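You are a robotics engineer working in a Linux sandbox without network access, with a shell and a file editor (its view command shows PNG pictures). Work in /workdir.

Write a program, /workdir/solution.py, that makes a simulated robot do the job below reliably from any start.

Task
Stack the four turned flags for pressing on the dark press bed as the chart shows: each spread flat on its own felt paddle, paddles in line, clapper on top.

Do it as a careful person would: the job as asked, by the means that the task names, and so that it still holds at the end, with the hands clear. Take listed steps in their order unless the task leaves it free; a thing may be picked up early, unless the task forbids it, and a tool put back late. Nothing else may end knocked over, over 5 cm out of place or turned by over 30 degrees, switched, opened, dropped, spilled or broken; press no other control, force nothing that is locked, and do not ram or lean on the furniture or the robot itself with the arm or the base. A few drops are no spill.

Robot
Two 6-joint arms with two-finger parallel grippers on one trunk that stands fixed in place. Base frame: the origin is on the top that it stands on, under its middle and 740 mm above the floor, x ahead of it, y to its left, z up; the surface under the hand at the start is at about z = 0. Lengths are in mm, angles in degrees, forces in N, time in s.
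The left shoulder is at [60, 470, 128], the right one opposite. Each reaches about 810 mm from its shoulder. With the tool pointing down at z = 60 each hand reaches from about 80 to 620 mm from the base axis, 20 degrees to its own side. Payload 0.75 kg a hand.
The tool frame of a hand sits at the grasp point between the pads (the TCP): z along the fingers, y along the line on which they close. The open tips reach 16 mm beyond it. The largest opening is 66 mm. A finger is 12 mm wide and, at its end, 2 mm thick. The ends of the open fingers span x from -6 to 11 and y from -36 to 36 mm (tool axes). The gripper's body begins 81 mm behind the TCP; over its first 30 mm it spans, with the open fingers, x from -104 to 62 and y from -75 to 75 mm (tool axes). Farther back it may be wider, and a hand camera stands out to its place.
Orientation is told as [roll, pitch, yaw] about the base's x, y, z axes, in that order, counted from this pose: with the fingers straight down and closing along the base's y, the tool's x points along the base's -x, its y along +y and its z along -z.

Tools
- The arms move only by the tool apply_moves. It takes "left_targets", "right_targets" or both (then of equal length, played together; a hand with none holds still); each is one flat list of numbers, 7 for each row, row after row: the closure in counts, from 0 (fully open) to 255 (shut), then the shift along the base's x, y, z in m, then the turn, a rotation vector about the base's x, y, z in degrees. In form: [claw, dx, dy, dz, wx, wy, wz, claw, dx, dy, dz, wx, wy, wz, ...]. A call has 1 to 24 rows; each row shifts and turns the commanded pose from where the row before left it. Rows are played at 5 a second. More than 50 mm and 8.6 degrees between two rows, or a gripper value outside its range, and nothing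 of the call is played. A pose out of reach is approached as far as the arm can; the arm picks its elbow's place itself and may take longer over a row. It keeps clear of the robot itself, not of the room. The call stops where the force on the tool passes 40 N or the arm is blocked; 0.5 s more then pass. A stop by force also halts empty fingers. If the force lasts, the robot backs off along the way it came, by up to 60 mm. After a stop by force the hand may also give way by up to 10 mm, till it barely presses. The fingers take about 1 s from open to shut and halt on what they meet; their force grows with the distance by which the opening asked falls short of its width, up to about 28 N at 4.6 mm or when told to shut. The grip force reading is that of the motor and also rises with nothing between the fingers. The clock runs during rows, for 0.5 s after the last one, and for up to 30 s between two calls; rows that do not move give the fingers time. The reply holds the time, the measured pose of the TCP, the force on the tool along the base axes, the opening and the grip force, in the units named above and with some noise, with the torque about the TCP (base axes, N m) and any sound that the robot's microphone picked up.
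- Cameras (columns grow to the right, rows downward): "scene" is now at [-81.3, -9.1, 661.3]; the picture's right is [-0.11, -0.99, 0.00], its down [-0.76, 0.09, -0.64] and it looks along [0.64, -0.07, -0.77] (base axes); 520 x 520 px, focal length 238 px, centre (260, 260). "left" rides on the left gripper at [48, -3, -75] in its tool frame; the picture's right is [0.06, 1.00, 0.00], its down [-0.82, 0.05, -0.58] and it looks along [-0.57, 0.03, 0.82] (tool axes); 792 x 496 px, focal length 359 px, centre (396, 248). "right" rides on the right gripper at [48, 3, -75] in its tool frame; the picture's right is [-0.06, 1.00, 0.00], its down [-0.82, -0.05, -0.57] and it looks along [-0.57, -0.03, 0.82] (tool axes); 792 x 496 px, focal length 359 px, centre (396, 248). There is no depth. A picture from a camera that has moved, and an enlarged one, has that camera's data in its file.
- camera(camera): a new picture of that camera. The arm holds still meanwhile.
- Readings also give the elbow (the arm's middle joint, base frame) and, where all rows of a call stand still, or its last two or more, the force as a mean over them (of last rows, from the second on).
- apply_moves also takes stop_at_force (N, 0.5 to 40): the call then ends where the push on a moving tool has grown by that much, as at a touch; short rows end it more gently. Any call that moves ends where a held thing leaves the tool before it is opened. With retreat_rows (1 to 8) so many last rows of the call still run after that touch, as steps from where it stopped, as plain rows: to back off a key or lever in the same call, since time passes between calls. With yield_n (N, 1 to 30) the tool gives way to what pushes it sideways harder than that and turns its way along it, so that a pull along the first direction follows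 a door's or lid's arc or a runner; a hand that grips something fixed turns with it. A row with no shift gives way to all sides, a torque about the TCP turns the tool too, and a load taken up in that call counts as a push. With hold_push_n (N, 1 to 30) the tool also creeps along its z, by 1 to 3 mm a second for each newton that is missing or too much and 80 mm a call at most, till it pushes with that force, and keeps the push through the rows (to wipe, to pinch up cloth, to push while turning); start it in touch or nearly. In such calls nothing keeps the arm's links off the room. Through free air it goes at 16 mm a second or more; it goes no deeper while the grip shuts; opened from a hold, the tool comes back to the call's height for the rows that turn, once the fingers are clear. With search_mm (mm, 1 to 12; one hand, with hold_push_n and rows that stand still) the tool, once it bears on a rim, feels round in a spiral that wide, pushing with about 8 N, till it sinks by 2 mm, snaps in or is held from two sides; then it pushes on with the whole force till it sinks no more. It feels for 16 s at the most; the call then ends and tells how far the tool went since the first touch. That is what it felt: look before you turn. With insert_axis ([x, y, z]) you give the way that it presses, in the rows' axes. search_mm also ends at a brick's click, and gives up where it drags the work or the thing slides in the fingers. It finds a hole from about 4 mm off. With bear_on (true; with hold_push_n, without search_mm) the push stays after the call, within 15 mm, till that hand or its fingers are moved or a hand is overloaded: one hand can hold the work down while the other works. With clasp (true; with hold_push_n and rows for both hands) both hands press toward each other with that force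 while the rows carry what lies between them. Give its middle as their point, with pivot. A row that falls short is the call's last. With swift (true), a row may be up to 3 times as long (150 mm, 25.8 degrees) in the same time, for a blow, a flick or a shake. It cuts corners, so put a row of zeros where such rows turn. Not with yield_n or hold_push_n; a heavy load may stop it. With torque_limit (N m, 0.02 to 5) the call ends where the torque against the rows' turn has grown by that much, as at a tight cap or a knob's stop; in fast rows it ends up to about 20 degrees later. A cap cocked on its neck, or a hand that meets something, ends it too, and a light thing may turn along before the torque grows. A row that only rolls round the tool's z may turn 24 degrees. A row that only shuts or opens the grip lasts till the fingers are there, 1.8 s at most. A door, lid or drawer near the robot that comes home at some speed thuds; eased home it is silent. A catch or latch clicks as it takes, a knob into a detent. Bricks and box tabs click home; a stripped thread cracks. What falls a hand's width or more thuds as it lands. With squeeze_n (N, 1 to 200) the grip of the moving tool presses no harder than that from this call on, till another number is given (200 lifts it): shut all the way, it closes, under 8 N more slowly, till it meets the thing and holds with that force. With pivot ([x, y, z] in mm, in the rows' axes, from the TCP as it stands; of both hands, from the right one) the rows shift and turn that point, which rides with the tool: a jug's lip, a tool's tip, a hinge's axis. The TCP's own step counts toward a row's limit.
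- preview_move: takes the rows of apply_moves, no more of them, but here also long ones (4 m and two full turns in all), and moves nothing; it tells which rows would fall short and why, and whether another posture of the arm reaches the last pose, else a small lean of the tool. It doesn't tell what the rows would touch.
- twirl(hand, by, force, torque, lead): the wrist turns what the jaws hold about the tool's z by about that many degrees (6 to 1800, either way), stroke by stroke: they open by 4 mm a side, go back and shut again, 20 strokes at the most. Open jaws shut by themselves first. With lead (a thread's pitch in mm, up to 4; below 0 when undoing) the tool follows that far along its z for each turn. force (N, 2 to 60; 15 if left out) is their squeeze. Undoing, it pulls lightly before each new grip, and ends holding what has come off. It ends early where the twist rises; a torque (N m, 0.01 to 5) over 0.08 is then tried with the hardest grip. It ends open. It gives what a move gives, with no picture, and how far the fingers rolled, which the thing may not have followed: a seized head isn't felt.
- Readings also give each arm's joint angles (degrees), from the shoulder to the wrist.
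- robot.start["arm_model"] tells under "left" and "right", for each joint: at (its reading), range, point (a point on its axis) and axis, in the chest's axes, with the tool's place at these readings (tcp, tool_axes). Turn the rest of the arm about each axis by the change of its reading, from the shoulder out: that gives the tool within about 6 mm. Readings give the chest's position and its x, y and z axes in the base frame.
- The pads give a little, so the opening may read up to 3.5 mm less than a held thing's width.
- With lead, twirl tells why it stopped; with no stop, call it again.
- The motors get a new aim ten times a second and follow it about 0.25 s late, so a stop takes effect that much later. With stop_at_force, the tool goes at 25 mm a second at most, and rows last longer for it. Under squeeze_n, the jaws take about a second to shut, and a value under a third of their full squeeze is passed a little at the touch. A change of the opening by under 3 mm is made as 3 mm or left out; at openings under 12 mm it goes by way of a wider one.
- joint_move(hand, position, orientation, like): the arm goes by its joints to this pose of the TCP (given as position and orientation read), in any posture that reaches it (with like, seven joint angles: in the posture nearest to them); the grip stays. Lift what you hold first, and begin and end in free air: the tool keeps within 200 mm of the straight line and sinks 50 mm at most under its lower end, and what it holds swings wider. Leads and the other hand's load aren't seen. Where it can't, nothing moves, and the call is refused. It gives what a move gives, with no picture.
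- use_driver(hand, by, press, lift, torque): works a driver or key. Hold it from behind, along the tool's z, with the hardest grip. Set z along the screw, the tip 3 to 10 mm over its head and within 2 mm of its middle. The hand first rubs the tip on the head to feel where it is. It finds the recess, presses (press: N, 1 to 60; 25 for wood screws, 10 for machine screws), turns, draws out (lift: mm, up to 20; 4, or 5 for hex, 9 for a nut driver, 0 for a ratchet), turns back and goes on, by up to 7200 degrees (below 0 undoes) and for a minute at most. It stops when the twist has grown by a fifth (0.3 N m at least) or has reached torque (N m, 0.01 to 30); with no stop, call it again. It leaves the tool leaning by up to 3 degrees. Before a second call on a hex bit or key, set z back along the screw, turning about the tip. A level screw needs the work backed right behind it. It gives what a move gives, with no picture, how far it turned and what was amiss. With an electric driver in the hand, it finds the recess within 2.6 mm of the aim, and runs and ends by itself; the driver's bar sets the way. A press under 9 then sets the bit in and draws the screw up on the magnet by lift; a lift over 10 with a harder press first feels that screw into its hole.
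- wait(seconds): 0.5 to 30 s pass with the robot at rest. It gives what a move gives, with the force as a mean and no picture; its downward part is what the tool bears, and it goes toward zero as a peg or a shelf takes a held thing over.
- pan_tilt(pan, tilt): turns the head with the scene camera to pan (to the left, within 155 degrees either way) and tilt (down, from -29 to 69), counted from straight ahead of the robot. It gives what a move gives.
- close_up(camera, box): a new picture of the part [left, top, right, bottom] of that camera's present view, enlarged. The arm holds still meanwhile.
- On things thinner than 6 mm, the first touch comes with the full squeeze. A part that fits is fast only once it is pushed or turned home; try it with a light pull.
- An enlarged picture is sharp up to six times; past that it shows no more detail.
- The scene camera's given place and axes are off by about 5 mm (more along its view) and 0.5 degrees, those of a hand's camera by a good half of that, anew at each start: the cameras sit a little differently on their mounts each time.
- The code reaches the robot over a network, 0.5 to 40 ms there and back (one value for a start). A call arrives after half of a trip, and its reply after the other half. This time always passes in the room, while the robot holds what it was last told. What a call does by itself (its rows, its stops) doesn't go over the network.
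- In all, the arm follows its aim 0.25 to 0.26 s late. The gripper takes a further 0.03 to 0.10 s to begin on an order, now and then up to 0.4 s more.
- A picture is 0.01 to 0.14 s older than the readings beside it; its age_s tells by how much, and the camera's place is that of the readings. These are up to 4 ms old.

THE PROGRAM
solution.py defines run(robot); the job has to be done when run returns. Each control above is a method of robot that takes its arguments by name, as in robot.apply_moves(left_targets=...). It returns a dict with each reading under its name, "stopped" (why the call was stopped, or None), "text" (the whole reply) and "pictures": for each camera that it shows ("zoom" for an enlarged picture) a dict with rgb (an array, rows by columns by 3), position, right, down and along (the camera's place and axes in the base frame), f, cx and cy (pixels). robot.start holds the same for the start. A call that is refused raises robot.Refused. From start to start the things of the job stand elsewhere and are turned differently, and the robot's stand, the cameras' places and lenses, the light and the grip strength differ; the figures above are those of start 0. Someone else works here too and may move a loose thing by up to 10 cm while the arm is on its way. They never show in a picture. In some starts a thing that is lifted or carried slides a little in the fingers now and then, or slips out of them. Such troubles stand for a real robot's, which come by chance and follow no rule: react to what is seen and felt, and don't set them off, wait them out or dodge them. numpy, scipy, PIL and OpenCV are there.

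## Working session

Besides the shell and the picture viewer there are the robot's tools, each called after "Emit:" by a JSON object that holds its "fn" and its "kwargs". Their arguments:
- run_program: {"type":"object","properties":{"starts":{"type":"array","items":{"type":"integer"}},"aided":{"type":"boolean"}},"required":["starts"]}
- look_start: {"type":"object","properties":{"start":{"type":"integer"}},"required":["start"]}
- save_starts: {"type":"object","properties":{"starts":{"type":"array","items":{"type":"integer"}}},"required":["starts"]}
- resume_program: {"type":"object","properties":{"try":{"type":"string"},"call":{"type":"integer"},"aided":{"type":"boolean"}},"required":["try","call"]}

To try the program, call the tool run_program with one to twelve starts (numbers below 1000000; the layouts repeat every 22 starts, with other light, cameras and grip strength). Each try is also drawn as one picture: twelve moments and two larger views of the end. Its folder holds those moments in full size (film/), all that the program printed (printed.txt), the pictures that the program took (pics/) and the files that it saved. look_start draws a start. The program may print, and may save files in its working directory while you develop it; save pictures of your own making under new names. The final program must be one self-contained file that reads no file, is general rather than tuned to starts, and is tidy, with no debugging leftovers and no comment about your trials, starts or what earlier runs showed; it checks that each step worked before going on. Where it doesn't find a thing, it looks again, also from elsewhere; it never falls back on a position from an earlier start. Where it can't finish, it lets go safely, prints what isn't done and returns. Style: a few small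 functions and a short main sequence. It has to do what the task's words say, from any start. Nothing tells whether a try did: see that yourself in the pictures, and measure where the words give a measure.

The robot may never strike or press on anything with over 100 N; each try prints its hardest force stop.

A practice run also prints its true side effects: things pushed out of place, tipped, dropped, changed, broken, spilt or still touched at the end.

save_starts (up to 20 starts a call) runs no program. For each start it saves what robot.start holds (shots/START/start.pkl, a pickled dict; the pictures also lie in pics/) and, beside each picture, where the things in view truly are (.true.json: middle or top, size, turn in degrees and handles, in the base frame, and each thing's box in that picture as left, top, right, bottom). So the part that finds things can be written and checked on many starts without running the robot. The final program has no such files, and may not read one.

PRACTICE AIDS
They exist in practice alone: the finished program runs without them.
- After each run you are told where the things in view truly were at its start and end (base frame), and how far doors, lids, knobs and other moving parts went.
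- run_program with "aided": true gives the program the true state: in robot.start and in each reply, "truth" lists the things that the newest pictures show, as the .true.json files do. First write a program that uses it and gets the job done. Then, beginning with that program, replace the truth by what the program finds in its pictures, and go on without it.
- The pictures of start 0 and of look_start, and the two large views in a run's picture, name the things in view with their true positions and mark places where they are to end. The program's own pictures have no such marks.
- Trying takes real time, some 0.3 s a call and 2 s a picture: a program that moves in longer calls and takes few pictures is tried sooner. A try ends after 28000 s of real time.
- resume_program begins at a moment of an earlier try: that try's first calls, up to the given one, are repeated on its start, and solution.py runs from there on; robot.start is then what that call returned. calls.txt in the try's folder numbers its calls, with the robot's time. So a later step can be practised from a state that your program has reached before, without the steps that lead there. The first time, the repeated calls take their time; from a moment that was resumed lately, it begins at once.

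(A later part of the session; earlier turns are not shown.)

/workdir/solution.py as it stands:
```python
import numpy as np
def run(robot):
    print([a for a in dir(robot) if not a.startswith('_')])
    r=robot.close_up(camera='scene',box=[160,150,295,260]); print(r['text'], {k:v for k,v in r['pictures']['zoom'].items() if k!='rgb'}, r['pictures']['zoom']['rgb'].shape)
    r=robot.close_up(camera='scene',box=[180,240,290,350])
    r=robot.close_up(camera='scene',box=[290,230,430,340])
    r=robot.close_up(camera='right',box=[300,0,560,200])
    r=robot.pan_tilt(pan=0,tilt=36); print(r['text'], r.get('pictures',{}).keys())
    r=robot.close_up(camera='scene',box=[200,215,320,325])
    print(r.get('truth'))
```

Emit:
{"fn": "run_program", "kwargs": {"starts": [0], "aided": true}}

```text
start 0: the program ran to its end; ended at 1 s after 6 calls; force stops 0; side effects: none; picture: runs/003_start0/film.png
truly, at the start (base frame, mm): felt paddle middle [277.0, -47.0, 19.0], turned -91.0 degrees; felt paddle middle [278.0, 83.0, 19.0], turned -91.0 degrees; felt paddle middle [280.0, 213.0, 19.0], turned -91.0 degrees; felt paddle middle [266.0, 360.0, 19.0], turned -91.0 degrees; turned deer flag middle [394.0, -505.0, 1.0], its own corners [[420.0, -543.0, 1.0], [420.0, -467.0, 1.0], [320.0, -505.0, 1.0], [320.0, -505.0, 1.0]], 100% lying open; turned holly flag middle [267.0, -396.0, 1.0], its own corners [[291.0, -435.0, 1.0], [295.0, -360.0, 1.0], [194.0, -393.0, 0.0], [194.0, -393.0, 0.0]], 100% lying open; turned star flag middle [395.0, -394.0, 1.0], its own corners [[422.0, -432.0, 1.0], [421.0, -356.0, 1.0], [322.0, -394.0, 0.0], [322.0, -394.0, 0.0]], 100% lying open; turned forest flag middle [259.0, -521.0, 1.0], its own corners [[272.0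, -564.0, 1.0], [296.0, -493.0, 1.0], [189.0, -499.0, 0.0], [189.0, -499.0, 0.0]], 100% lying open; wooden clapper middle [429.0, -49.0, 40.0], turned -172.0 degrees; dark press bed middle [319.0, -324.0, 22.0], turned 22.0 degrees
truly, at the end (base frame, mm): felt paddle middle [277.0, -47.0, 19.0], turned -91.0 degrees; felt paddle middle [278.0, 83.0, 19.0], turned -91.0 degrees; felt paddle middle [280.0, 213.0, 19.0], turned -91.0 degrees; felt paddle middle [266.0, 360.0, 19.0], turned -91.0 degrees; turned deer flag middle [394.0, -505.0, 1.0], its own corners [[420.0, -543.0, 1.0], [420.0, -467.0, 1.0], [320.0, -505.0, 1.0], [320.0, -505.0, 1.0]], 100% lying open; turned holly flag middle [267.0, -396.0, 1.0], its own corners [[291.0, -435.0, 1.0], [295.0, -360.0, 1.0], [194.0, -393.0, 0.0], [194.0, -393.0, 0.0]], 100% lying open; turned star flag middle [395.0, -394.0, 1.0], its own corners [[422.0, -432.0, 1.0], [421.0, -356.0, 1.0], [322.0, -394.0, 0.0], [322.0, -394.0, 0.0]], 100% lying open; turned forest flag middle [259.0, -521.0, 1.0], its own corners [[272.0, -564.0, 1.0], [296.0, -493.0, 1.0], [189.0, -499.0, 0.0], [189.0, -499.0, 0.0]], 100% lying open; wooden clapper middle [429.0, -49.0, 40.0], turned -172.0 degrees; dark press bed middle [319.0, -324.0, 22.0], turned 22.0 degrees
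8, 470.0, 431.0]
right_position: [353.4, -471.5, 274.1]
right_orientation: [-0.1, 0.5, 0.2]
right_contact_force: [0.6, -0.6, 1.4]
right_ft_torque: [0.06, 0.18, 0.02]
right_finger_gap: 66.0
right_finger_force: 0.1
right_joint angles: [-0.2, -11.6, 0.0, 93.9, -0.1, 98.2, -0.5]
right_elbow: [58.0, -470.1, 433.9]
chest position: [-0.0, 0.1, 128.1]
chest axes: [[1.0, 0.0, 0.0], [0.0, 1.0, 0.0], [0.0, 0.0, 1.0]]
head pan, tilt: [0.1, 36.1] dict_keys([])
[{'name': 'felt paddle', 'centre': [277.0, -47.0, 19.0], 'size': [100.0, 171.0, 13.0], 'yaw': -91.0, 'tilt': 0, 'foot_top_z': [12.0, 25.0]}, {'name': 'felt paddle', 'centre': [278.0, 83.0, 19.0], 'size': [100.0, 171.0, 13.0], 'yaw': -91.0, 'tilt': 0, 'foot_top_z': [12.0, 25.0]}, {'name': 'felt paddle', 'centre': [280.0, 213.0, 19.0], 'size': [100.0, 171.0, 13.0], 'yaw': -91.0, 'tilt': 0, 'foot_top_z': [12.0, 25.0]}, {'name': 'felt paddle', 'centre': [266.0, 360.0, 19.0], 'size': [100.0, 171.0, 13.0], 'yaw': -91.0, 'tilt': 0, 'foot_top_z': [12.0, 25.0]}, {'name': 'turned deer flag', 'centre': [394.0, -505.0, 1.0], 'corners': [[320.0, -505.0, 1.0], [320.0, -505.0, 1.0], [420.0, -543.0, 1.0], [420.0, -467.0, 1.0]], 'top_z': 2.0, 'own_corners': [[420.0, -543.0, 1.0], [420.0, -467.0, 1.0], [320.0, -505.0, 1.0], [320.0, -505.0, 1.0]], 'lies_open': 1.0}, {'name': 'turned holly flag', 'centre': [267.0, -396.0, 1.0], 'corners': [[194.0, -393.0, 0.0], [194.0, -393.0, 0.0], [291.0, -435.0, 1.0], [295.0, -360.0, 1.0]], 'top_z': 3.0, 'own_corners': [[291.0, -435.0, 1.0], [295.0, -360.0, 1.0], [194.0, -393.0, 0.0], [194.0, -393.0, 0.0]], 'lies_open': 1.0}, {'name': 'turned star flag', 'centre': [395.0, -394.0, 1.0], 'corners': [[322.0, -394.0, 0.0], [322.0, -394.0, 0.0], [422.0, -432.0, 1.0], [421.0, -356.0, 1.0]], 'top_z': 3.0, 'own_corners':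 [[422.0, -432.0, 1.0], [421.0, -356.0, 1.0], [322.0, -394.0, 0.0], [322.0, -394.0, 0.0]], 'lies_open': 1.0}, {'name': 'turned forest flag', 'centre': [259.0, -521.0, 1.0], 'corners': [[189.0, -499.0, 0.0], [272.0, -564.0, 1.0], [296.0, -493.0, 1.0], [189.0, -499.0, 0.0]], 'top_z': 3.0, 'own_corners': [[272.0, -564.0, 1.0], [296.0, -493.0, 1.0], [189.0, -499.0, 0.0], [189.0, -499.0, 0.0]], 'lies_open': 1.0}, {'name': 'wooden clapper', 'centre': [429.0, -49.0, 40.0], 'size': [94.0, 104.0, 56.0], 'yaw': -172.0, 'tilt': 0, 'foot_top_z': [12.0, 68.0]}, {'name': 'dark press bed', 'centre': [319.0, -324.0, 22.0], 'size': [190.0, 190.0, 24.0], 'yaw': 22.0, 'tilt': 3, 'foot_top_z': [4.0, 40.0]}]
```

```bash
cd /workdir; ls -R runs/003_start0; cat runs/003_start0/calls.txt; head -30 runs/003_start0/printed.txt | cut -c1-400
```

```text
runs/003_start0:
calls.txt
film
film.png
pics
printed.txt
solution.py

runs/003_start0/film:
00_0s.png
01_0s.png
02_0s.png
03_0s.png
04_0s.png
05_0s.png
06_1s.png
07_1s.png
08_1s.png
09_1s.png
10_1s.png
11_1s.png

runs/003_start0/pics:
000_left.json
000_left.png
000_right.json
000_right.png
000_scene.json
000_scene.png
001_zoom.json
001_zoom.png
002_zoom.json
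002_zoom.png
003_zoom.json
003_zoom.png
004_zoom.json
004_zoom.png
006_zoom.json
006_zoom.png
1 0.1 s close_up
2 0.1 s close_up
3 0.1 s close_up
4 0.1 s close_up
5 1.3 s pan_tilt
6 1.3 s close_up
['Refused', 'start']
3.85 times; it has an f, cx and cy of its own {'position': array([-81.3,  -9.1, 661.3]), 'right': array([-0.1148, -0.9934,  0.    ]), 'down': array([-0.7613,  0.088 , -0.6424]), 'along': array([ 0.6381, -0.0738, -0.7664]), 'f': 917.4, 'cx': 385.2, 'cy': 471.9, 'age_s': 0.041} (520, 520, 3)
time_s: 1.3
left_position: [396.9, 469.4, 269.5]
left_orientation: [0.1, 0.4, 0.1]
left_contact_force: [0.0, -0.2, -0.3]
left_ft_torque: [0.07, 0.13, 0.06]
left_finger_gap: 66.0
left_finger_force: 0.0
left_joint angles: [0.2, -3.5, 0.0, 86.2, -0.1, 97.8, 0.2]
left_elbow: [100.8, 470.0, 431.0]
right_position: [353.4, -471.5, 274.1]
right_orientation: [-0.1, 0.5, 0.2]
right_contact_force: [0.6, -0.6, 1.4]
right_ft_torque: [0.06, 0.18, 0.02]
right_finger_gap: 66.0
right_finger_force: 0.1
right_joint angles: [-0.2, -11.6, 0.0, 93.9, -0.1, 98.2, -0.5]
right_elbow: [58.0, -470.1, 433.9]
chest position: [-0.0, 0.1, 128.1]
chest axes: [[1.0, 0.0, 0.0], [0.0, 1.0, 0.0], [0.0, 0.0, 1.0]]
head pan, tilt: [0.1, 36.1] dict_keys([])
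[{'name': 'felt paddle', 'centre': [277.0, -47.0, 19.0], 'size': [100.0, 171.0, 13.0], 'yaw': -91.0, 'tilt': 0, 'foot_top_z': [12.0, 25.0]}, {'name': 'felt paddle', 'centre': [278.0, 83.0, 19.0], 'size': [100.0, 171.0, 13.0], 'yaw': -91.0, 'tilt': 0, 'foot_top_z': [12.0, 25.0]}, {'name': 'felt paddle', 'centre': [280.0, 213.0, 19.0], 'size': [100.0, 171.0, 13.0], 'yaw': -91.0, 'tilt': 0, 'foot_top
```

View /workdir/runs/003_start0/film.png

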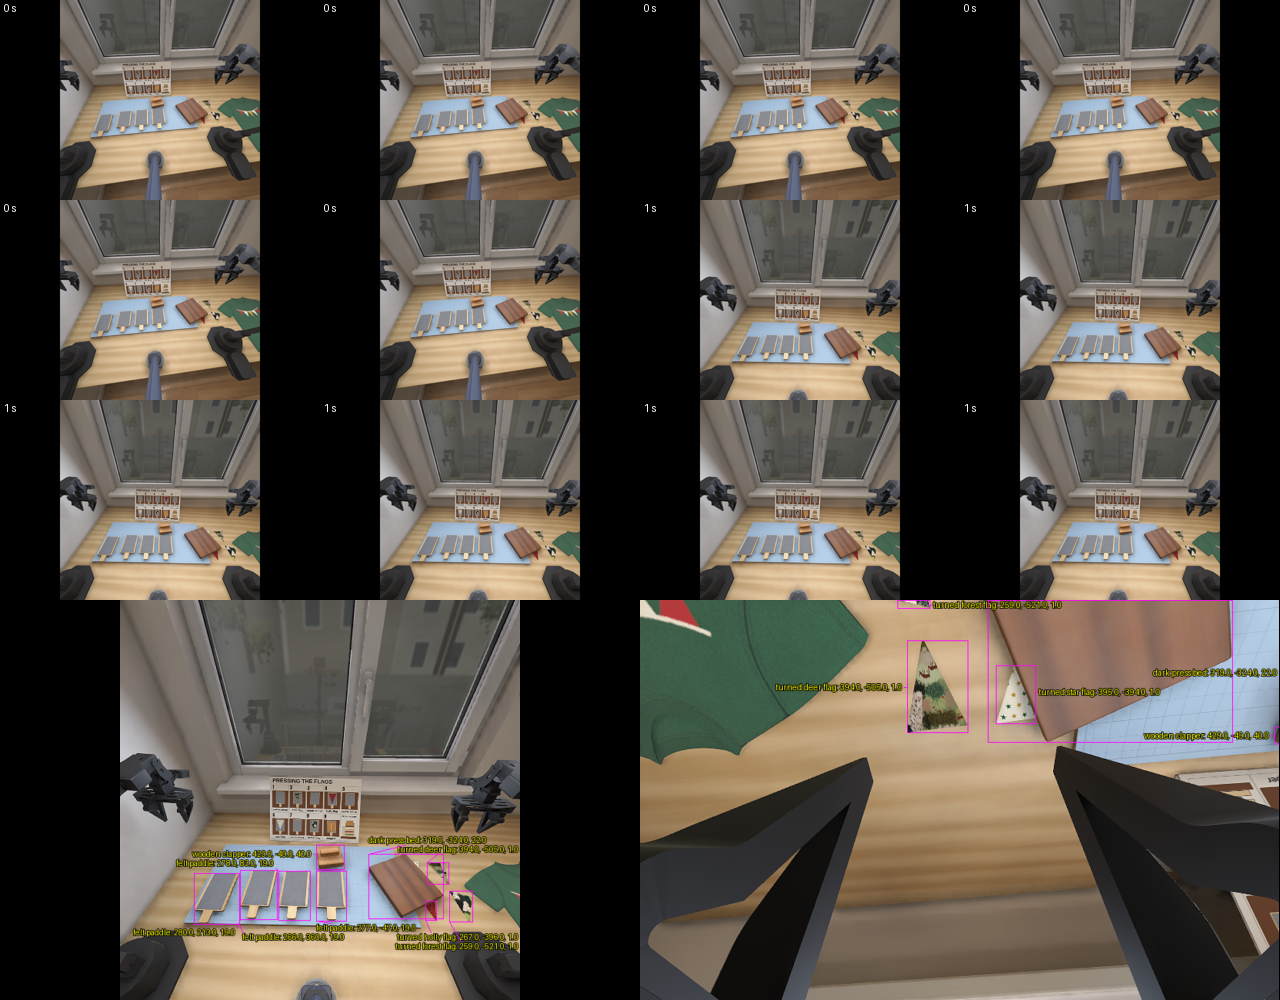

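```bash
cd /workdir; python3 -c "
import cv2,numpy as np
p='runs/003_start0/pics/'
a=[cv2.imread(p+f'{i:03d}_zoom.png') for i in (1,2,3,4,6)]
print([x.shape for x in a])
cv2.imwrite('tmp/chart.png',cv2.resize(a[0],None,fx=2,fy=2,interpolation=cv2.INTER_CUBIC))
cv2.imwrite('tmp/z.png',np.hstack([a[1],a[2]]))
"
```

```text
[(520, 520, 3), (520, 520, 3), (520, 520, 3), (496, 792, 3), (520, 520, 3)]
```

View /workdir/tmp/chart.png

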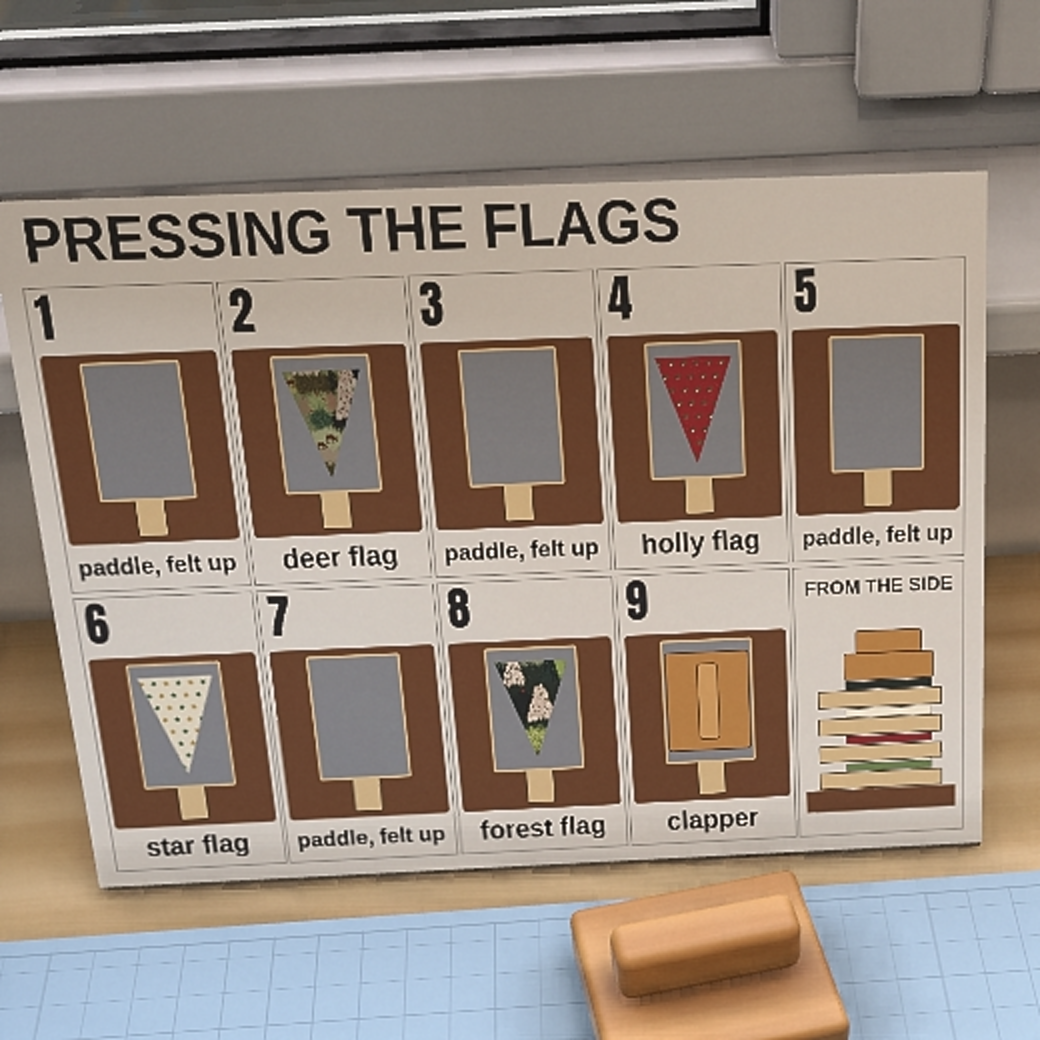

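View /workdir/tmp/z.png

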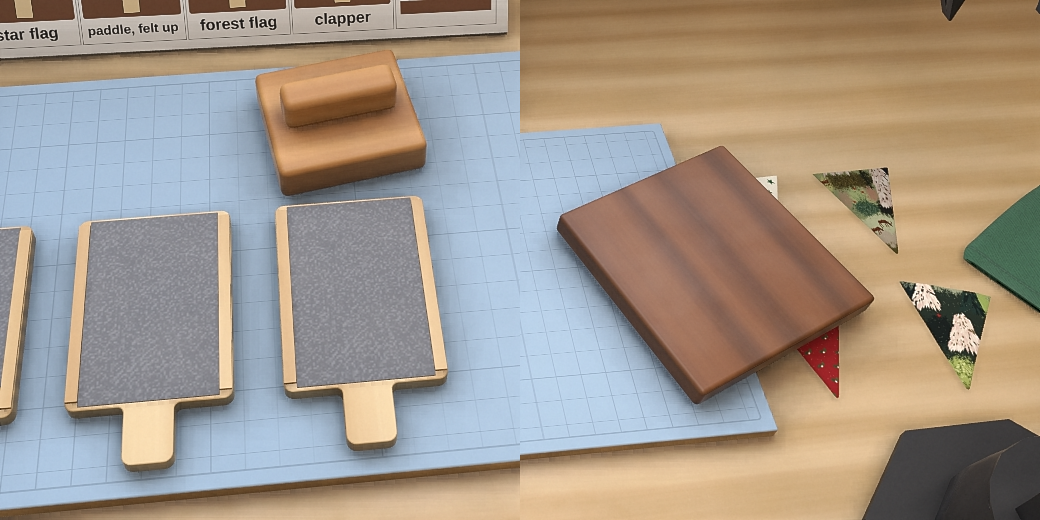

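View /workdir/runs/003_start0/pics/004_zoom.png

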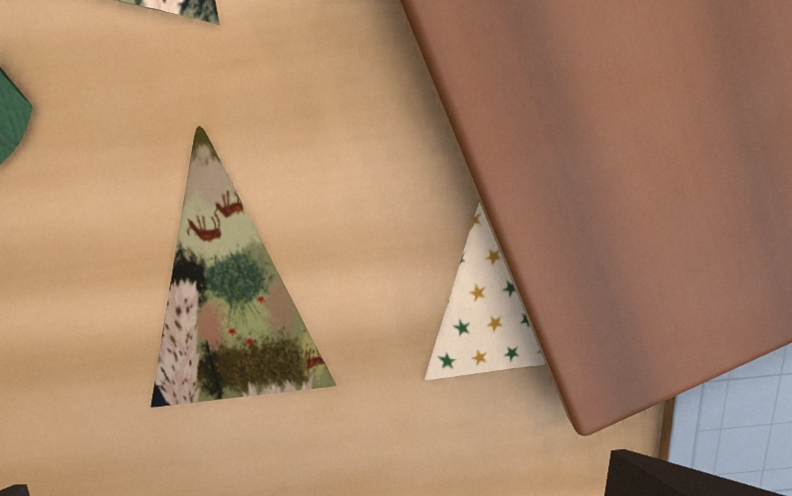

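```bash
cd /workdir; mkdir -p dev; cat > dev/base.py <<'E'
import numpy as np, cv2, pickle
from scipy.spatial.transform import Rotation as Rot
R0=np.diag([-1.,1,-1])
def rpy(r,p,y): return Rot.from_euler('xyz',[r,p,y],degrees=True).as_matrix()@R0
def Rz(a): return Rot.from_euler('z',a,degrees=True).as_matrix()
def tool(yaw,lean=0): return Rz(yaw)@Rot.from_euler('y',-lean,degrees=True).as_matrix()@R0
np.set_printoptions(precision=1,suppress=True,linewidth=200)
class Arm:
    def __init__(s,robot,side):
        s.r=robot; s.side=side; s.last=robot.start; s.claw=0 if s.last[side+'_finger_gap']>60 else 255
        s.cp=s.p.copy(); s.cR=s.R.copy()
    @property
    def p(s): return np.array(s.last[s.side+'_position'],float)
    @property
    def R(s): return rpy(*s.last[s.side+'_orientation'])
    @property
    def F(s): return np.array(s.last[s.side+'_contact_force'],float)
    @property
    def gap(s): return s.last[s.side+'_finger_gap']
    def play(s,rows,**k):
        s.last=s.r.apply_moves(**{s.side+'_targets':[float(x) for r in rows for x in r]},**k); return s.last
    def go(s,p,R=None,step=40,ang=8,rest=0,**k):
        R=s.cR if R is None else R
        d=np.array(p,float)-s.cp; w=Rot.from_matrix(R@s.cR.T).as_rotvec(degrees=True)
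        n=int(max(1,np.ceil(np.linalg.norm(d)/step),np.ceil(np.linalg.norm(w)/ang)))
        rows=[[s.claw,*(d/n/1000),*(w/n)]]*n+[[s.claw,0,0,0,0,0,0]]*rest
        for i in range(0,len(rows),24):
            s.play(rows[i:i+24],**k)
            if s.last['stopped']:
                print('STOP',s.last['stopped']); s.cp=s.p.copy(); s.cR=s.R.copy(); return False
        s.cp=np.array(p,float); s.cR=R; return True
    def by(s,d,**k): return s.go(s.cp+np.array(d,float),**k)
    def settle(s,p,R,n=2):
        s.go(p,R,rest=1)
        for i in range(n):
            e=np.array(p)-s.p; w=Rot.from_matrix(R@s.R.T)
            s.go(s.cp+e,w.as_matrix()@s.cR,rest=1)
    def grip(s,c,n=1,**k):
        s.claw=c; return s.play([[c,0,0,0,0,0,0]]*n,**k)
    def say(s,t=''):
        l=s.last; h=s.side
        print(t,'t',l['time_s'],'p',s.p,'cmd',s.cp,'o',l[h+'_orientation'],'F',s.F,'gap',s.gap,l[h+'_finger_force'],'J',l[h+'_joint angles'],{k:v for k,v in l.items() if 'sound' in k or 'mean' in k})
def things(r,name): return [t for t in r['truth'] if name in t['name']]
def proj(c,P):
    d=np.asarray(P,float)-c['position']; z=d@c['along']
    return np.stack([c['cx']+c['f']*(d@c['right'])/z,c['cy']+c['f']*(d@c['down'])/z],-1)
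def zoom_at(robot,cam,P,half=45):
    u,v=proj(cam,P); return robot.close_up(camera='scene',box=[int(u-half),int(v-half),int(u+half),int(v+half)])
E
cat > dev/e1.py <<'E'
def run(robot):
    A=Arm(robot,'right'); cam=robot.start['pictures']['scene']
    pad=min(things(robot.start,'paddle'),key=lambda t:t['centre'][1])
    c=np.array(pad['centre']); yaw=pad['yaw']+90; u=Rz(yaw)[:,0]
    h=c-u*62
    R=tool(yaw)
    A.go([h[0],h[1],200],R); A.say('above'); print(A.last['text'],A.last.keys(),A.last['pictures'].keys())
    A.settle([h[0],h[1],200],R); A.say('settled')
    robot.camera(camera='right')
    A.settle([h[0],h[1],120],R); A.say('settled')
    robot.camera(camera='right')
    A.settle([h[0],h[1],60],R); A.say('settled')
    robot.camera(camera='right'); zoom_at(robot,cam,h)
    A.by([0,0,-50],step=5,stop_at_force=5); A.say('touch'); print(A.last['text'])
    robot.camera(camera='right'); zoom_at(robot,cam,h)
    A.by([0,0,2],rest=2); A.say('up')
    A.grip(255); A.say('grip'); 
    robot.camera(camera='right'); zoom_at(robot,cam,h)
    A.by([0,0,60],step=10,rest=2); A.say('lift')
    r=robot.camera(camera='right'); r=zoom_at(robot,cam,c+[0,0,50]); print(things(r,'paddle'))
    A.last=robot.wait(seconds=5); A.say('wait')
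    r=zoom_at(robot,cam,c+[0,0,50]); print(things(r,'paddle'))
E
cat dev/base.py dev/e1.py > solution.py
```

```text
(no output)
```

Emit:
{"fn": "run_program", "kwargs": {"starts": [9], "aided": true}}

```text
start 9: the program ran to its end; ended at 25 s after 26 calls; force stops 0; side effects: press plate is still touched; picture: runs/004_start9/film.png
truly, at the start (base frame, mm): felt paddle middle [288.0, -34.0, 19.0], turned -90.0 degrees; felt paddle middle [287.0, 96.0, 19.0], turned -90.0 degrees; felt paddle middle [286.0, 226.0, 19.0], turned -90.0 degrees; felt paddle middle [277.0, 405.0, 19.0], turned -150.0 degrees; turned deer flag middle [394.0, -505.0, 1.0], its own corners [[420.0, -543.0, 1.0], [420.0, -467.0, 1.0], [320.0, -505.0, 1.0], [320.0, -505.0, 1.0]], 100% lying open; turned holly flag middle [267.0, -396.0, 1.0], its own corners [[291.0, -435.0, 1.0], [294.0, -360.0, 1.0], [193.0, -393.0, 0.0], [193.0, -393.0, 0.0]], 100% lying open; turned star flag middle [395.0, -394.0, 1.0], its own corners [[422.0, -432.0, 1.0], [420.0, -356.0, 1.0], [322.0, -394.0, 0.0], [322.0, -394.0, 0.0]], 100% lying open; turned forest flag middle [259.0, -521.0, 1.0], its own corners [[272.0, -565.0, 1.0], [295.0, -493.0, 1.0], [189.0, -500.0, 0.0], [189.0, -500.0, 0.0]], 100% lying open; wooden clapper middle [452.0, 32.0, 40.0], turned 0.0 degrees; dark press bed middle [321.0, -222.0, 24.0], turned 11.0 degrees
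truly, at the end (base frame, mm): felt paddle middle [286.0, -38.0, 67.0], turned -91.0 degrees; felt paddle middle [287.0, 96.0, 19.0], turned -90.0 degrees; felt paddle middle [286.0, 226.0, 19.0], turned -90.0 degrees; felt paddle middle [277.0, 405.0, 19.0], turned -150.0 degrees; turned deer flag middle [394.0, -505.0, 1.0], its own corners [[420.0, -543.0, 1.0], [420.0, -467.0, 1.0], [320.0, -505.0, 1.0], [320.0, -505.0, 1.0]], 100% lying open; turned holly flag middle [267.0, -396.0, 1.0], its own corners [[291.0, -435.0, 1.0], [294.0, -360.0, 1.0], [193.0, -393.0, 0.0], [193.0, -393.0, 0.0]], 100% lying open; turned star flag middle [395.0, -394.0, 1.0], its own corners [[422.0, -432.0, 1.0], [420.0, -356.0, 1.0], [322.0, -394.0, 0.0], [322.0, -394.0, 0.0]], 100% lying open; turned forest flag middle [259.0, -521.0, 1.0], its own corners [[272.0, -565.0, 1.0], [295.0, -493.0, 1.0], [189.0, -500.0, 0.0], [189.0, -500.0, 0.0]], 100% lying open; wooden clapper middle [452.0, 32.0, 40.0], turned 0.0 degrees; dark press bed middle [321.0, -222.0, 24.0], turned 11.0 degrees; blue project board middle [347.0, 61.0, 6.0], turned -90.0 degrees; pressing chart middle [625.0, 50.0, 133.0], turned -90.0 degrees
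les: [68.9, 29.7, 0.0, 86.7, 0.1, 63.4, 69.0]
right_elbow: [132.0, -283.1, 359.0]
right joints allow a turn about the tool's z of: [100.0, -240.0]
chest position: [0.0, -0.2, 128.1]
chest axes: [[1.0, 0.0, 0.0], [0.0, 1.0, 0.0], [0.0, 0.0, 1.0]]
head pan, tilt: [-1.7, 58.5]
stopped in row 10 (right hand): the force on the tool changed by as much as was asked; the commanded pose now lies on the row's line, as far along as the tool got
up t 15.5 p [228.2 -34.6  26.3] cmd [228.8 -31.5  27.9] o [-0.6, 0.3, -0.1] F [-0.9 -1.1 -0.7] gap 65.9 0.0 J [68.9, 29.7, 0.0, 86.7, 0.1, 64.3, 68.9] {'left_mean force': [-0.11, -0.15, 0.13], 'right_mean force': [-1.21, -1.56, -0.56]}
grip t 16.9 p [228.3 -34.6  26.3] cmd [228.8 -31.5  27.9] o [-0.6, 0.3, 0.0] F [1.8 5.6 0.8] gap 29.1 27.1 J [68.9, 29.7, 0.0, 86.7, 0.1, 64.3, 68.8] {'left_mean force': [-0.08, 0.01, 0.26], 'right_mean force': [1.09, 4.58, 0.72]}
lift t 19.3 p [227.  -36.5  71.4] cmd [228.8 -31.5  87.9] o [-2.1, 0.9, 0.0] F [-0.1  0.8 -6. ] gap 29.1 27.3 J [68.9, 26.9, 0.0, 82.1, 0.1, 73.3, 68.8] {'left_mean force': [-0.29, -0.36, -0.17], 'right_mean force': [-0.31, 0.31, -5.94]}
[{'name': 'felt paddle', 'centre': [285.0, -39.0, 64.0], 'size': [100.0, 171.0, 13.0], 'yaw': -91.0, 'tilt': 1, 'foot_top_z': [56.0, 72.0]}, {'name': 'felt paddle', 'centre': [287.0, 96.0, 19.0], 'size': [100.0, 171.0, 13.0], 'yaw': -90.0, 'tilt': 0, 'foot_top_z': [12.0, 25.0]}, {'name': 'felt paddle', 'centre': [286.0, 226.0, 19.0], 'size': [100.0, 171.0, 13.0], 'yaw': -90.0, 'tilt': 0, 'foot_top_z': [12.0, 25.0]}, {'name': 'felt paddle', 'centre': [277.0, 405.0, 19.0], 'size': [100.0, 171.0, 13.0], 'yaw': -150.0, 'tilt': 0, 'foot_top_z': [12.0, 25.0]}]
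wait t 24.9 p [227.6 -35.4  74.1] cmd [228.8 -31.5  87.9] o [-1.8, 0.8, 0.0] F [-0.5  0.6 -4.7] gap 29.1 26.8 J [68.9, 26.7, 0.0, 81.8, 0.1, 73.4, 68.8] {'left_mean force': [-0.17, -0.02, 0.2], 'right_mean force': [0.23, 1.07, -5.27]}
[{'name': 'felt paddle', 'centre': [286.0, -38.0, 67.0], 'size': [100.0, 171.0, 13.0], 'yaw': -91.0, 'tilt': 1, 'foot_top_z': [59.0, 75.0]}, {'name': 'felt paddle', 'centre': [287.0, 96.0, 19.0], 'size': [100.0, 171.0, 13.0], 'yaw': -90.0, 'tilt': 0, 'foot_top_z': [12.0, 25.0]}, {'name': 'felt paddle', 'centre': [286.0, 226.0, 19.0], 'size': [100.0, 171.0, 13.0], 'yaw': -90.0, 'tilt': 0, 'foot_top_z': [12.0, 25.0]}, {'name': 'felt paddle', 'centre': [277.0, 405.0, 19.0], 'size': [100.0, 171.0, 13.0], 'yaw': -150.0, 'tilt': 0, 'foot_top_z': [12.0, 25.0]}]
```

```bash
cd /workdir; head -60 runs/004_start9/printed.txt | cut -c1-330; ls runs/004_start9/pics | grep png | tr '\n' ' '
cat > tmp/mm.py <<'E'
import sys,cv2,numpy as np,glob
# usage: mm.py out cols height files...
out,cols,h=sys.argv[1],int(sys.argv[2]),int(sys.argv[3])
ims=[]
for f in sys.argv[4:]:
    a=cv2.imread(f); s=h/a.shape[0]; a=cv2.resize(a,None,fx=s,fy=s,interpolation=cv2.INTER_AREA)[:h]
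    cv2.putText(a,f.split('/')[-1][:-4],(3,14),0,0.5,(0,255,255),1); ims.append(a)
rows=[np.hstack(ims[i:i+cols]) for i in range(0,len(ims),cols)]
W=max(r.shape[1] for r in rows)
cv2.imwrite(out,np.vstack([np.pad(r,((0,0),(0,W-r.shape[1]),(0,0))) for r in rows]))
E
python3 tmp/mm.py tmp/a.png 3 330 $(ls runs/004_start9/pics/*.png | tail -n +4)
```

```text
above t 2.8 p [224.6 -37.2 199.9] cmd [226. -34. 200.] o [-0.8, -0.2, 0.1] F [ -3.7 -10.5  -4.3] gap 65.9 0.1 J [69.4, 21.6, 0.0, 65.7, -0.5, 93.5, 69.2] {}
time_s: 2.8
left_position: [395.8, 470.6, 204.7]
left_orientation: [0.0, 0.5, -0.1]
left_contact_force: [0.3, 0.4, 0.5]
left_ft_torque: [0.0, 0.11, 0.02]
left_finger_gap: 65.9
left_finger_force: 0.2
left_joint angles: [-0.1, -4.0, 0.0, 99.2, 0.0, 85.3, -0.2]
left_elbow: [99.1, 469.9, 431.1]
right_position: [224.6, -37.2, 199.9]
right_orientation: [-0.8, -0.2, 0.1]
right_contact_force: [-3.7, -10.5, -4.3]
right_ft_torque: [-0.18, 0.0, 0.01]
right_finger_gap: 65.9
right_finger_force: 0.1
right_joint angles: [69.4, 21.6, 0.0, 65.7, -0.5, 93.5, 69.2]
right_elbow: [117.9, -315.0, 385.0]
right joints allow a turn about the tool's z of: [100.0, -240.0]
chest position: [0.0, -0.2, 128.1]
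chest axes: [[1.0, 0.0, 0.0], [0.0, 1.0, 0.0], [0.0, 0.0, 1.0]]
head pan, tilt: [-1.7, 58.5] dict_keys(['stopped', 'text', 'time_s', 'left_position', 'left_orientation', 'left_contact_force', 'left_ft_torque', 'left_finger_gap', 'left_finger_force', 'left_joint angles', 'left_elbow', 'right_position', 'right_orientation', 'right_contact_force', 'right_ft_torque', 'right_finger_gap', 'right_f
settled t 5.6 p [226.  -33.6 199.2] cmd [229.7 -34.3 201. ] o [-0.1, -0.2, -0.1] F [0.3 4.1 3.6] gap 65.9 0.1 J [69.2, 22.0, 0.0, 65.2, -0.2, 92.9, 69.3] {}
settled t 8.8 p [226.7 -37.3 117.4] cmd [231.4 -35.4 118.6] o [-0.5, 0.2, 0.3] F [-4.1 -8.1 -1.4] gap 65.9 0.1 J [68.9, 23.1, 0.0, 79.1, 0.1, 78.4, 68.5] {}
settled t 11.8 p [226.1 -34.2  58.4] cmd [230.8 -31.3  61.6] o [-0.3, 0.1, -0.2] F [-4.  -9.1  0. ] gap 65.9 0.1 J [69.1, 26.8, 0.0, 84.8, 0.1, 68.7, 69.2] {}
STOP stopped in row 10 (right hand): the force on the tool changed by as much as was asked; the commanded pose now lies on the row's line, as far along as the tool got
touch t 14.3 p [228.8 -31.5  25.9] cmd [228.8 -31.5  25.9] o [0.2, 0.0, -0.2] F [1.  2.6 2.3] gap 65.9 0.1 J [68.9, 29.7, 0.0, 86.7, 0.1, 63.4, 69.0] {}
time_s: 14.3
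left_position: [395.9, 470.6, 204.6]
left_orientation: [0.0, 0.4, -0.1]
left_contact_force: [-0.5, 0.2, -0.5]
left_ft_torque: [0.0, 0.06, -0.01]
left_finger_gap: 65.9
left_finger_force: 0.0
left_joint angles: [-0.1, -3.9, 0.0, 99.2, 0.0, 85.3, -0.2]
left_elbow: [99.1, 469.9, 431.1]
right_position: [228.8, -31.5, 25.9]
right_orientation: [0.2, 0.0, -0.2]
right_contact_force: [1.0, 2.6, 2.3]
right_ft_torque: [0.04, 0.01, -0.05]
right_finger_gap: 65.9
right_finger_force: 0.1
right_joint angles: [68.9, 29.7, 0.0, 86.7, 0.1, 63.4, 69.0]
right_elbow: [132.0, -283.1, 359.0]
right joints allow a turn about the tool's z of: [100.0, -240.0]
chest position: [0.0, -0.2, 128.1]
chest axes: [[1.0, 0.0, 0.0], [0.0, 1.0, 0.0], [0.0, 0.0, 1.0]]
head pan, tilt: [-1.7, 58.5]
stopped in row 10 (right hand): the force on the tool changed by as much as was asked; the commanded pose now lies on the row's line, as far along as the tool got
up t 15.5 p [228.2 -34.6  26.3] cmd [228.8 -31.5  27.9] o [-0.6, 0.3, -0.1] F [-0.9 -1.1 -0.7] gap 65.9 0.0 J [68.9, 29.7, 0.0, 86.7, 0.1, 64.3, 68.9] {'left_mean force': [-0.11, -0.15, 0.13], 'right_mean force': [-1.21, -1.56, -0.56]}
grip t 16.9 p [228.3 -34.6  26.3] cmd [228.8 -31.5  27.9] o [-0.6, 0.3, 0.0] F [1.8 5.6 0.8] gap 29.1 27.1 J [68.9, 29.7, 0.0, 86.7, 0.1, 64.3, 68.8] {'left_mean force': [-0.08, 0.01, 0.26], 'right_mean force': [1.09, 4.58, 0.72]}
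lift t 19.3 p [227.  -36.5  71.4] cmd [228.8 -31.5  87.9] o [-2.1, 0.9, 0.0] F [-0.1  0.8 -6. ] gap 29.1 27.3 J [68.9, 26.9, 0.0, 82.1, 0.1, 73.3, 68.8] {'left_mean force': [-0.29, -0.36, -0.17], 'right_mean force': [-0.31, 0.31, -5.94]}
[{'name': 'felt paddle', 'centre': [285.0, -39.0, 64.0], 'size': [100.0, 171.0, 13.0], 'yaw': -91.0, 'tilt': 1, 'foot_top_z': [56.0, 72.0]}, {'name': 'felt paddle', 'centre': [287.0, 96.0, 19.0], 'size': [100.0, 171.0, 13.0], 'yaw': -90.0, 'tilt': 0, 'foot_top_z': [12.0, 25.0]}, {'name': 'felt paddle', 'centre': [286.0, 226.0, 1
wait t 24.9 p [227.6 -35.4  74.1] cmd [228.8 -31.5  87.9] o [-1.8, 0.8, 0.0] F [-0.5  0.6 -4.7] gap 29.1 26.8 J [68.9, 26.7, 0.0, 81.8, 0.1, 73.4, 68.8] {'left_mean force': [-0.17, -0.02, 0.2], 'right_mean force': [0.23, 1.07, -5.27]}
[{'name': 'felt paddle', 'centre': [286.0, -38.0, 67.0], 'size': [100.0, 171.0, 13.0], 'yaw': -91.0, 'tilt': 1, 'foot_top_z': [59.0, 75.0]}, {'name': 'felt paddle', 'centre': [287.0, 96.0, 19.0], 'size': [100.0, 171.0, 13.0], 'yaw': -90.0, 'tilt': 0, 'foot_top_z': [12.0, 25.0]}, {'name': 'felt paddle', 'centre': [286.0, 226.0, 1
000_left.png 000_right.png 000_scene.png 006_right.png 010_right.png 015_right.png 016_zoom.png 018_right.png 019_zoom.png 023_right.png 024_zoom.png 026_right.png 027_zoom.png 030_zoom.png 
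```

View /workdir/tmp/a.png

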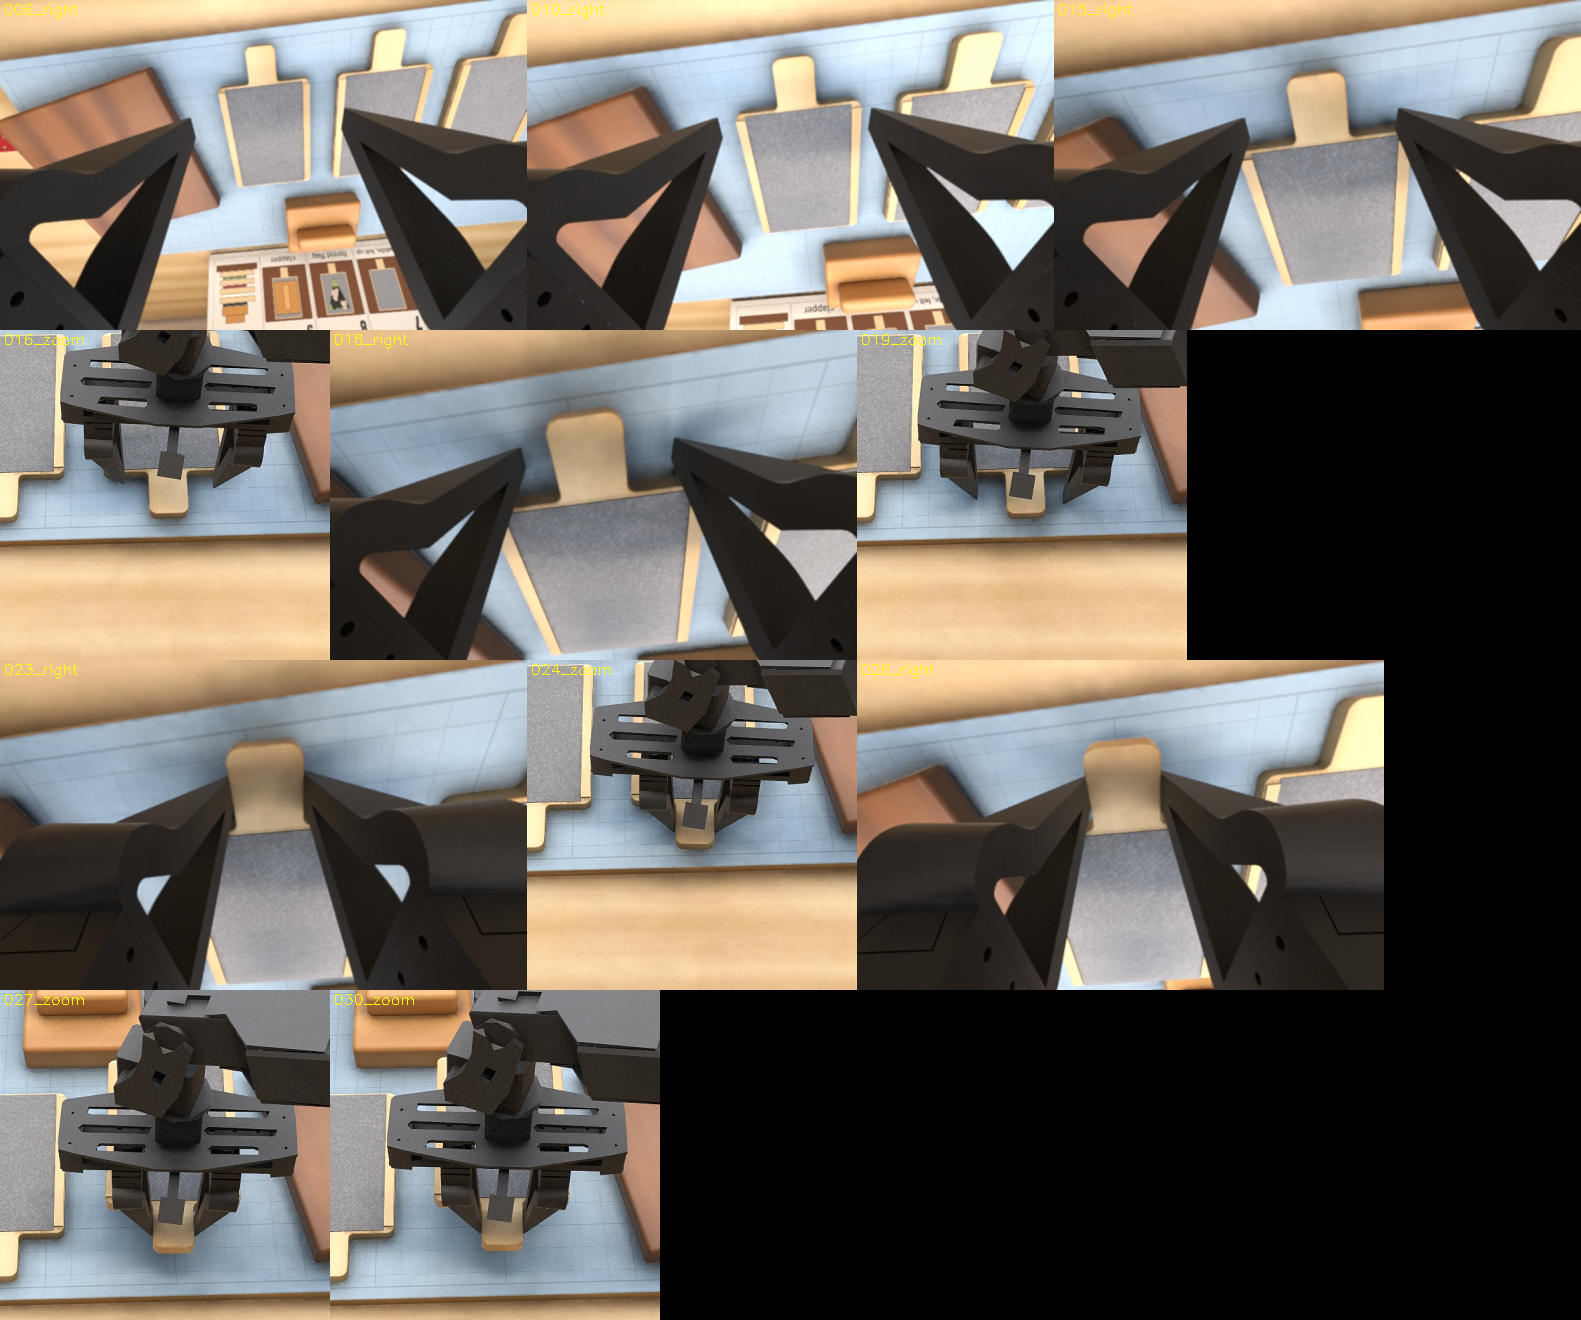

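```bash
cd /workdir; cat > dev/e2.py <<'E'
def fl(r,n): 
    t=things(r,n)
    print('   ',[(x['centre'],x['own_corners'][:3],x['top_z'],x['lies_open']) for x in t])
def run(robot):
    A=Arm(robot,'right'); cam=robot.start['pictures']['scene']
    f=things(robot.start,'deer')[0]; C=np.array(f['own_corners'][:3]); c=C.mean(0)
    h=c+[8,0,0]
    R=tool(0)
    A.claw=190
    A.settle([h[0],h[1],80],R,1); A.say('settled')
    robot.camera(camera='right')
    A.settle([h[0],h[1],35],R,1); A.say('settled')
    A.by([0,0,-30],step=5,stop_at_force=4); A.say('touch')
    robot.camera(camera='right'); zoom_at(robot,cam,h,40)
    A.grip(190,5,hold_push_n=4); A.say('push'); print(A.last['text'].split('\n')[-1])
    A.grip(255,6,hold_push_n=4); A.say('grip'); print(A.last['text'].split('\n')[-1])
    robot.camera(camera='right'); fl(zoom_at(robot,cam,h,40),'deer')
    A.cp=A.p
    A.by([0,0,40],step=10,rest=2); A.say('lift')
    robot.camera(camera='right'); fl(zoom_at(robot,cam,h+[0,0,20],40),'deer')
    A.by([0,0,60],step=10,rest=2); A.say('lift')
    robot.camera(camera='right'); fl(zoom_at(robot,cam,h+[0,0,70],40),'deer')
    A.by([0,0,-70],step=10,rest=2); A.say('down')
    A.by([0,0,-40],step=5,stop_at_force=4); A.say('touch')
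    robot.camera(camera='right'); fl(zoom_at(robot,cam,h,40),'deer')
    A.grip(180,1); A.say('open')
    A.by([0,0,80],step=10,rest=2); A.say('lift')
    robot.camera(camera='right'); fl(zoom_at(robot,cam,h,40),'deer')
E
cat dev/base.py dev/e2.py > solution.py
```

```text
(no output)
```

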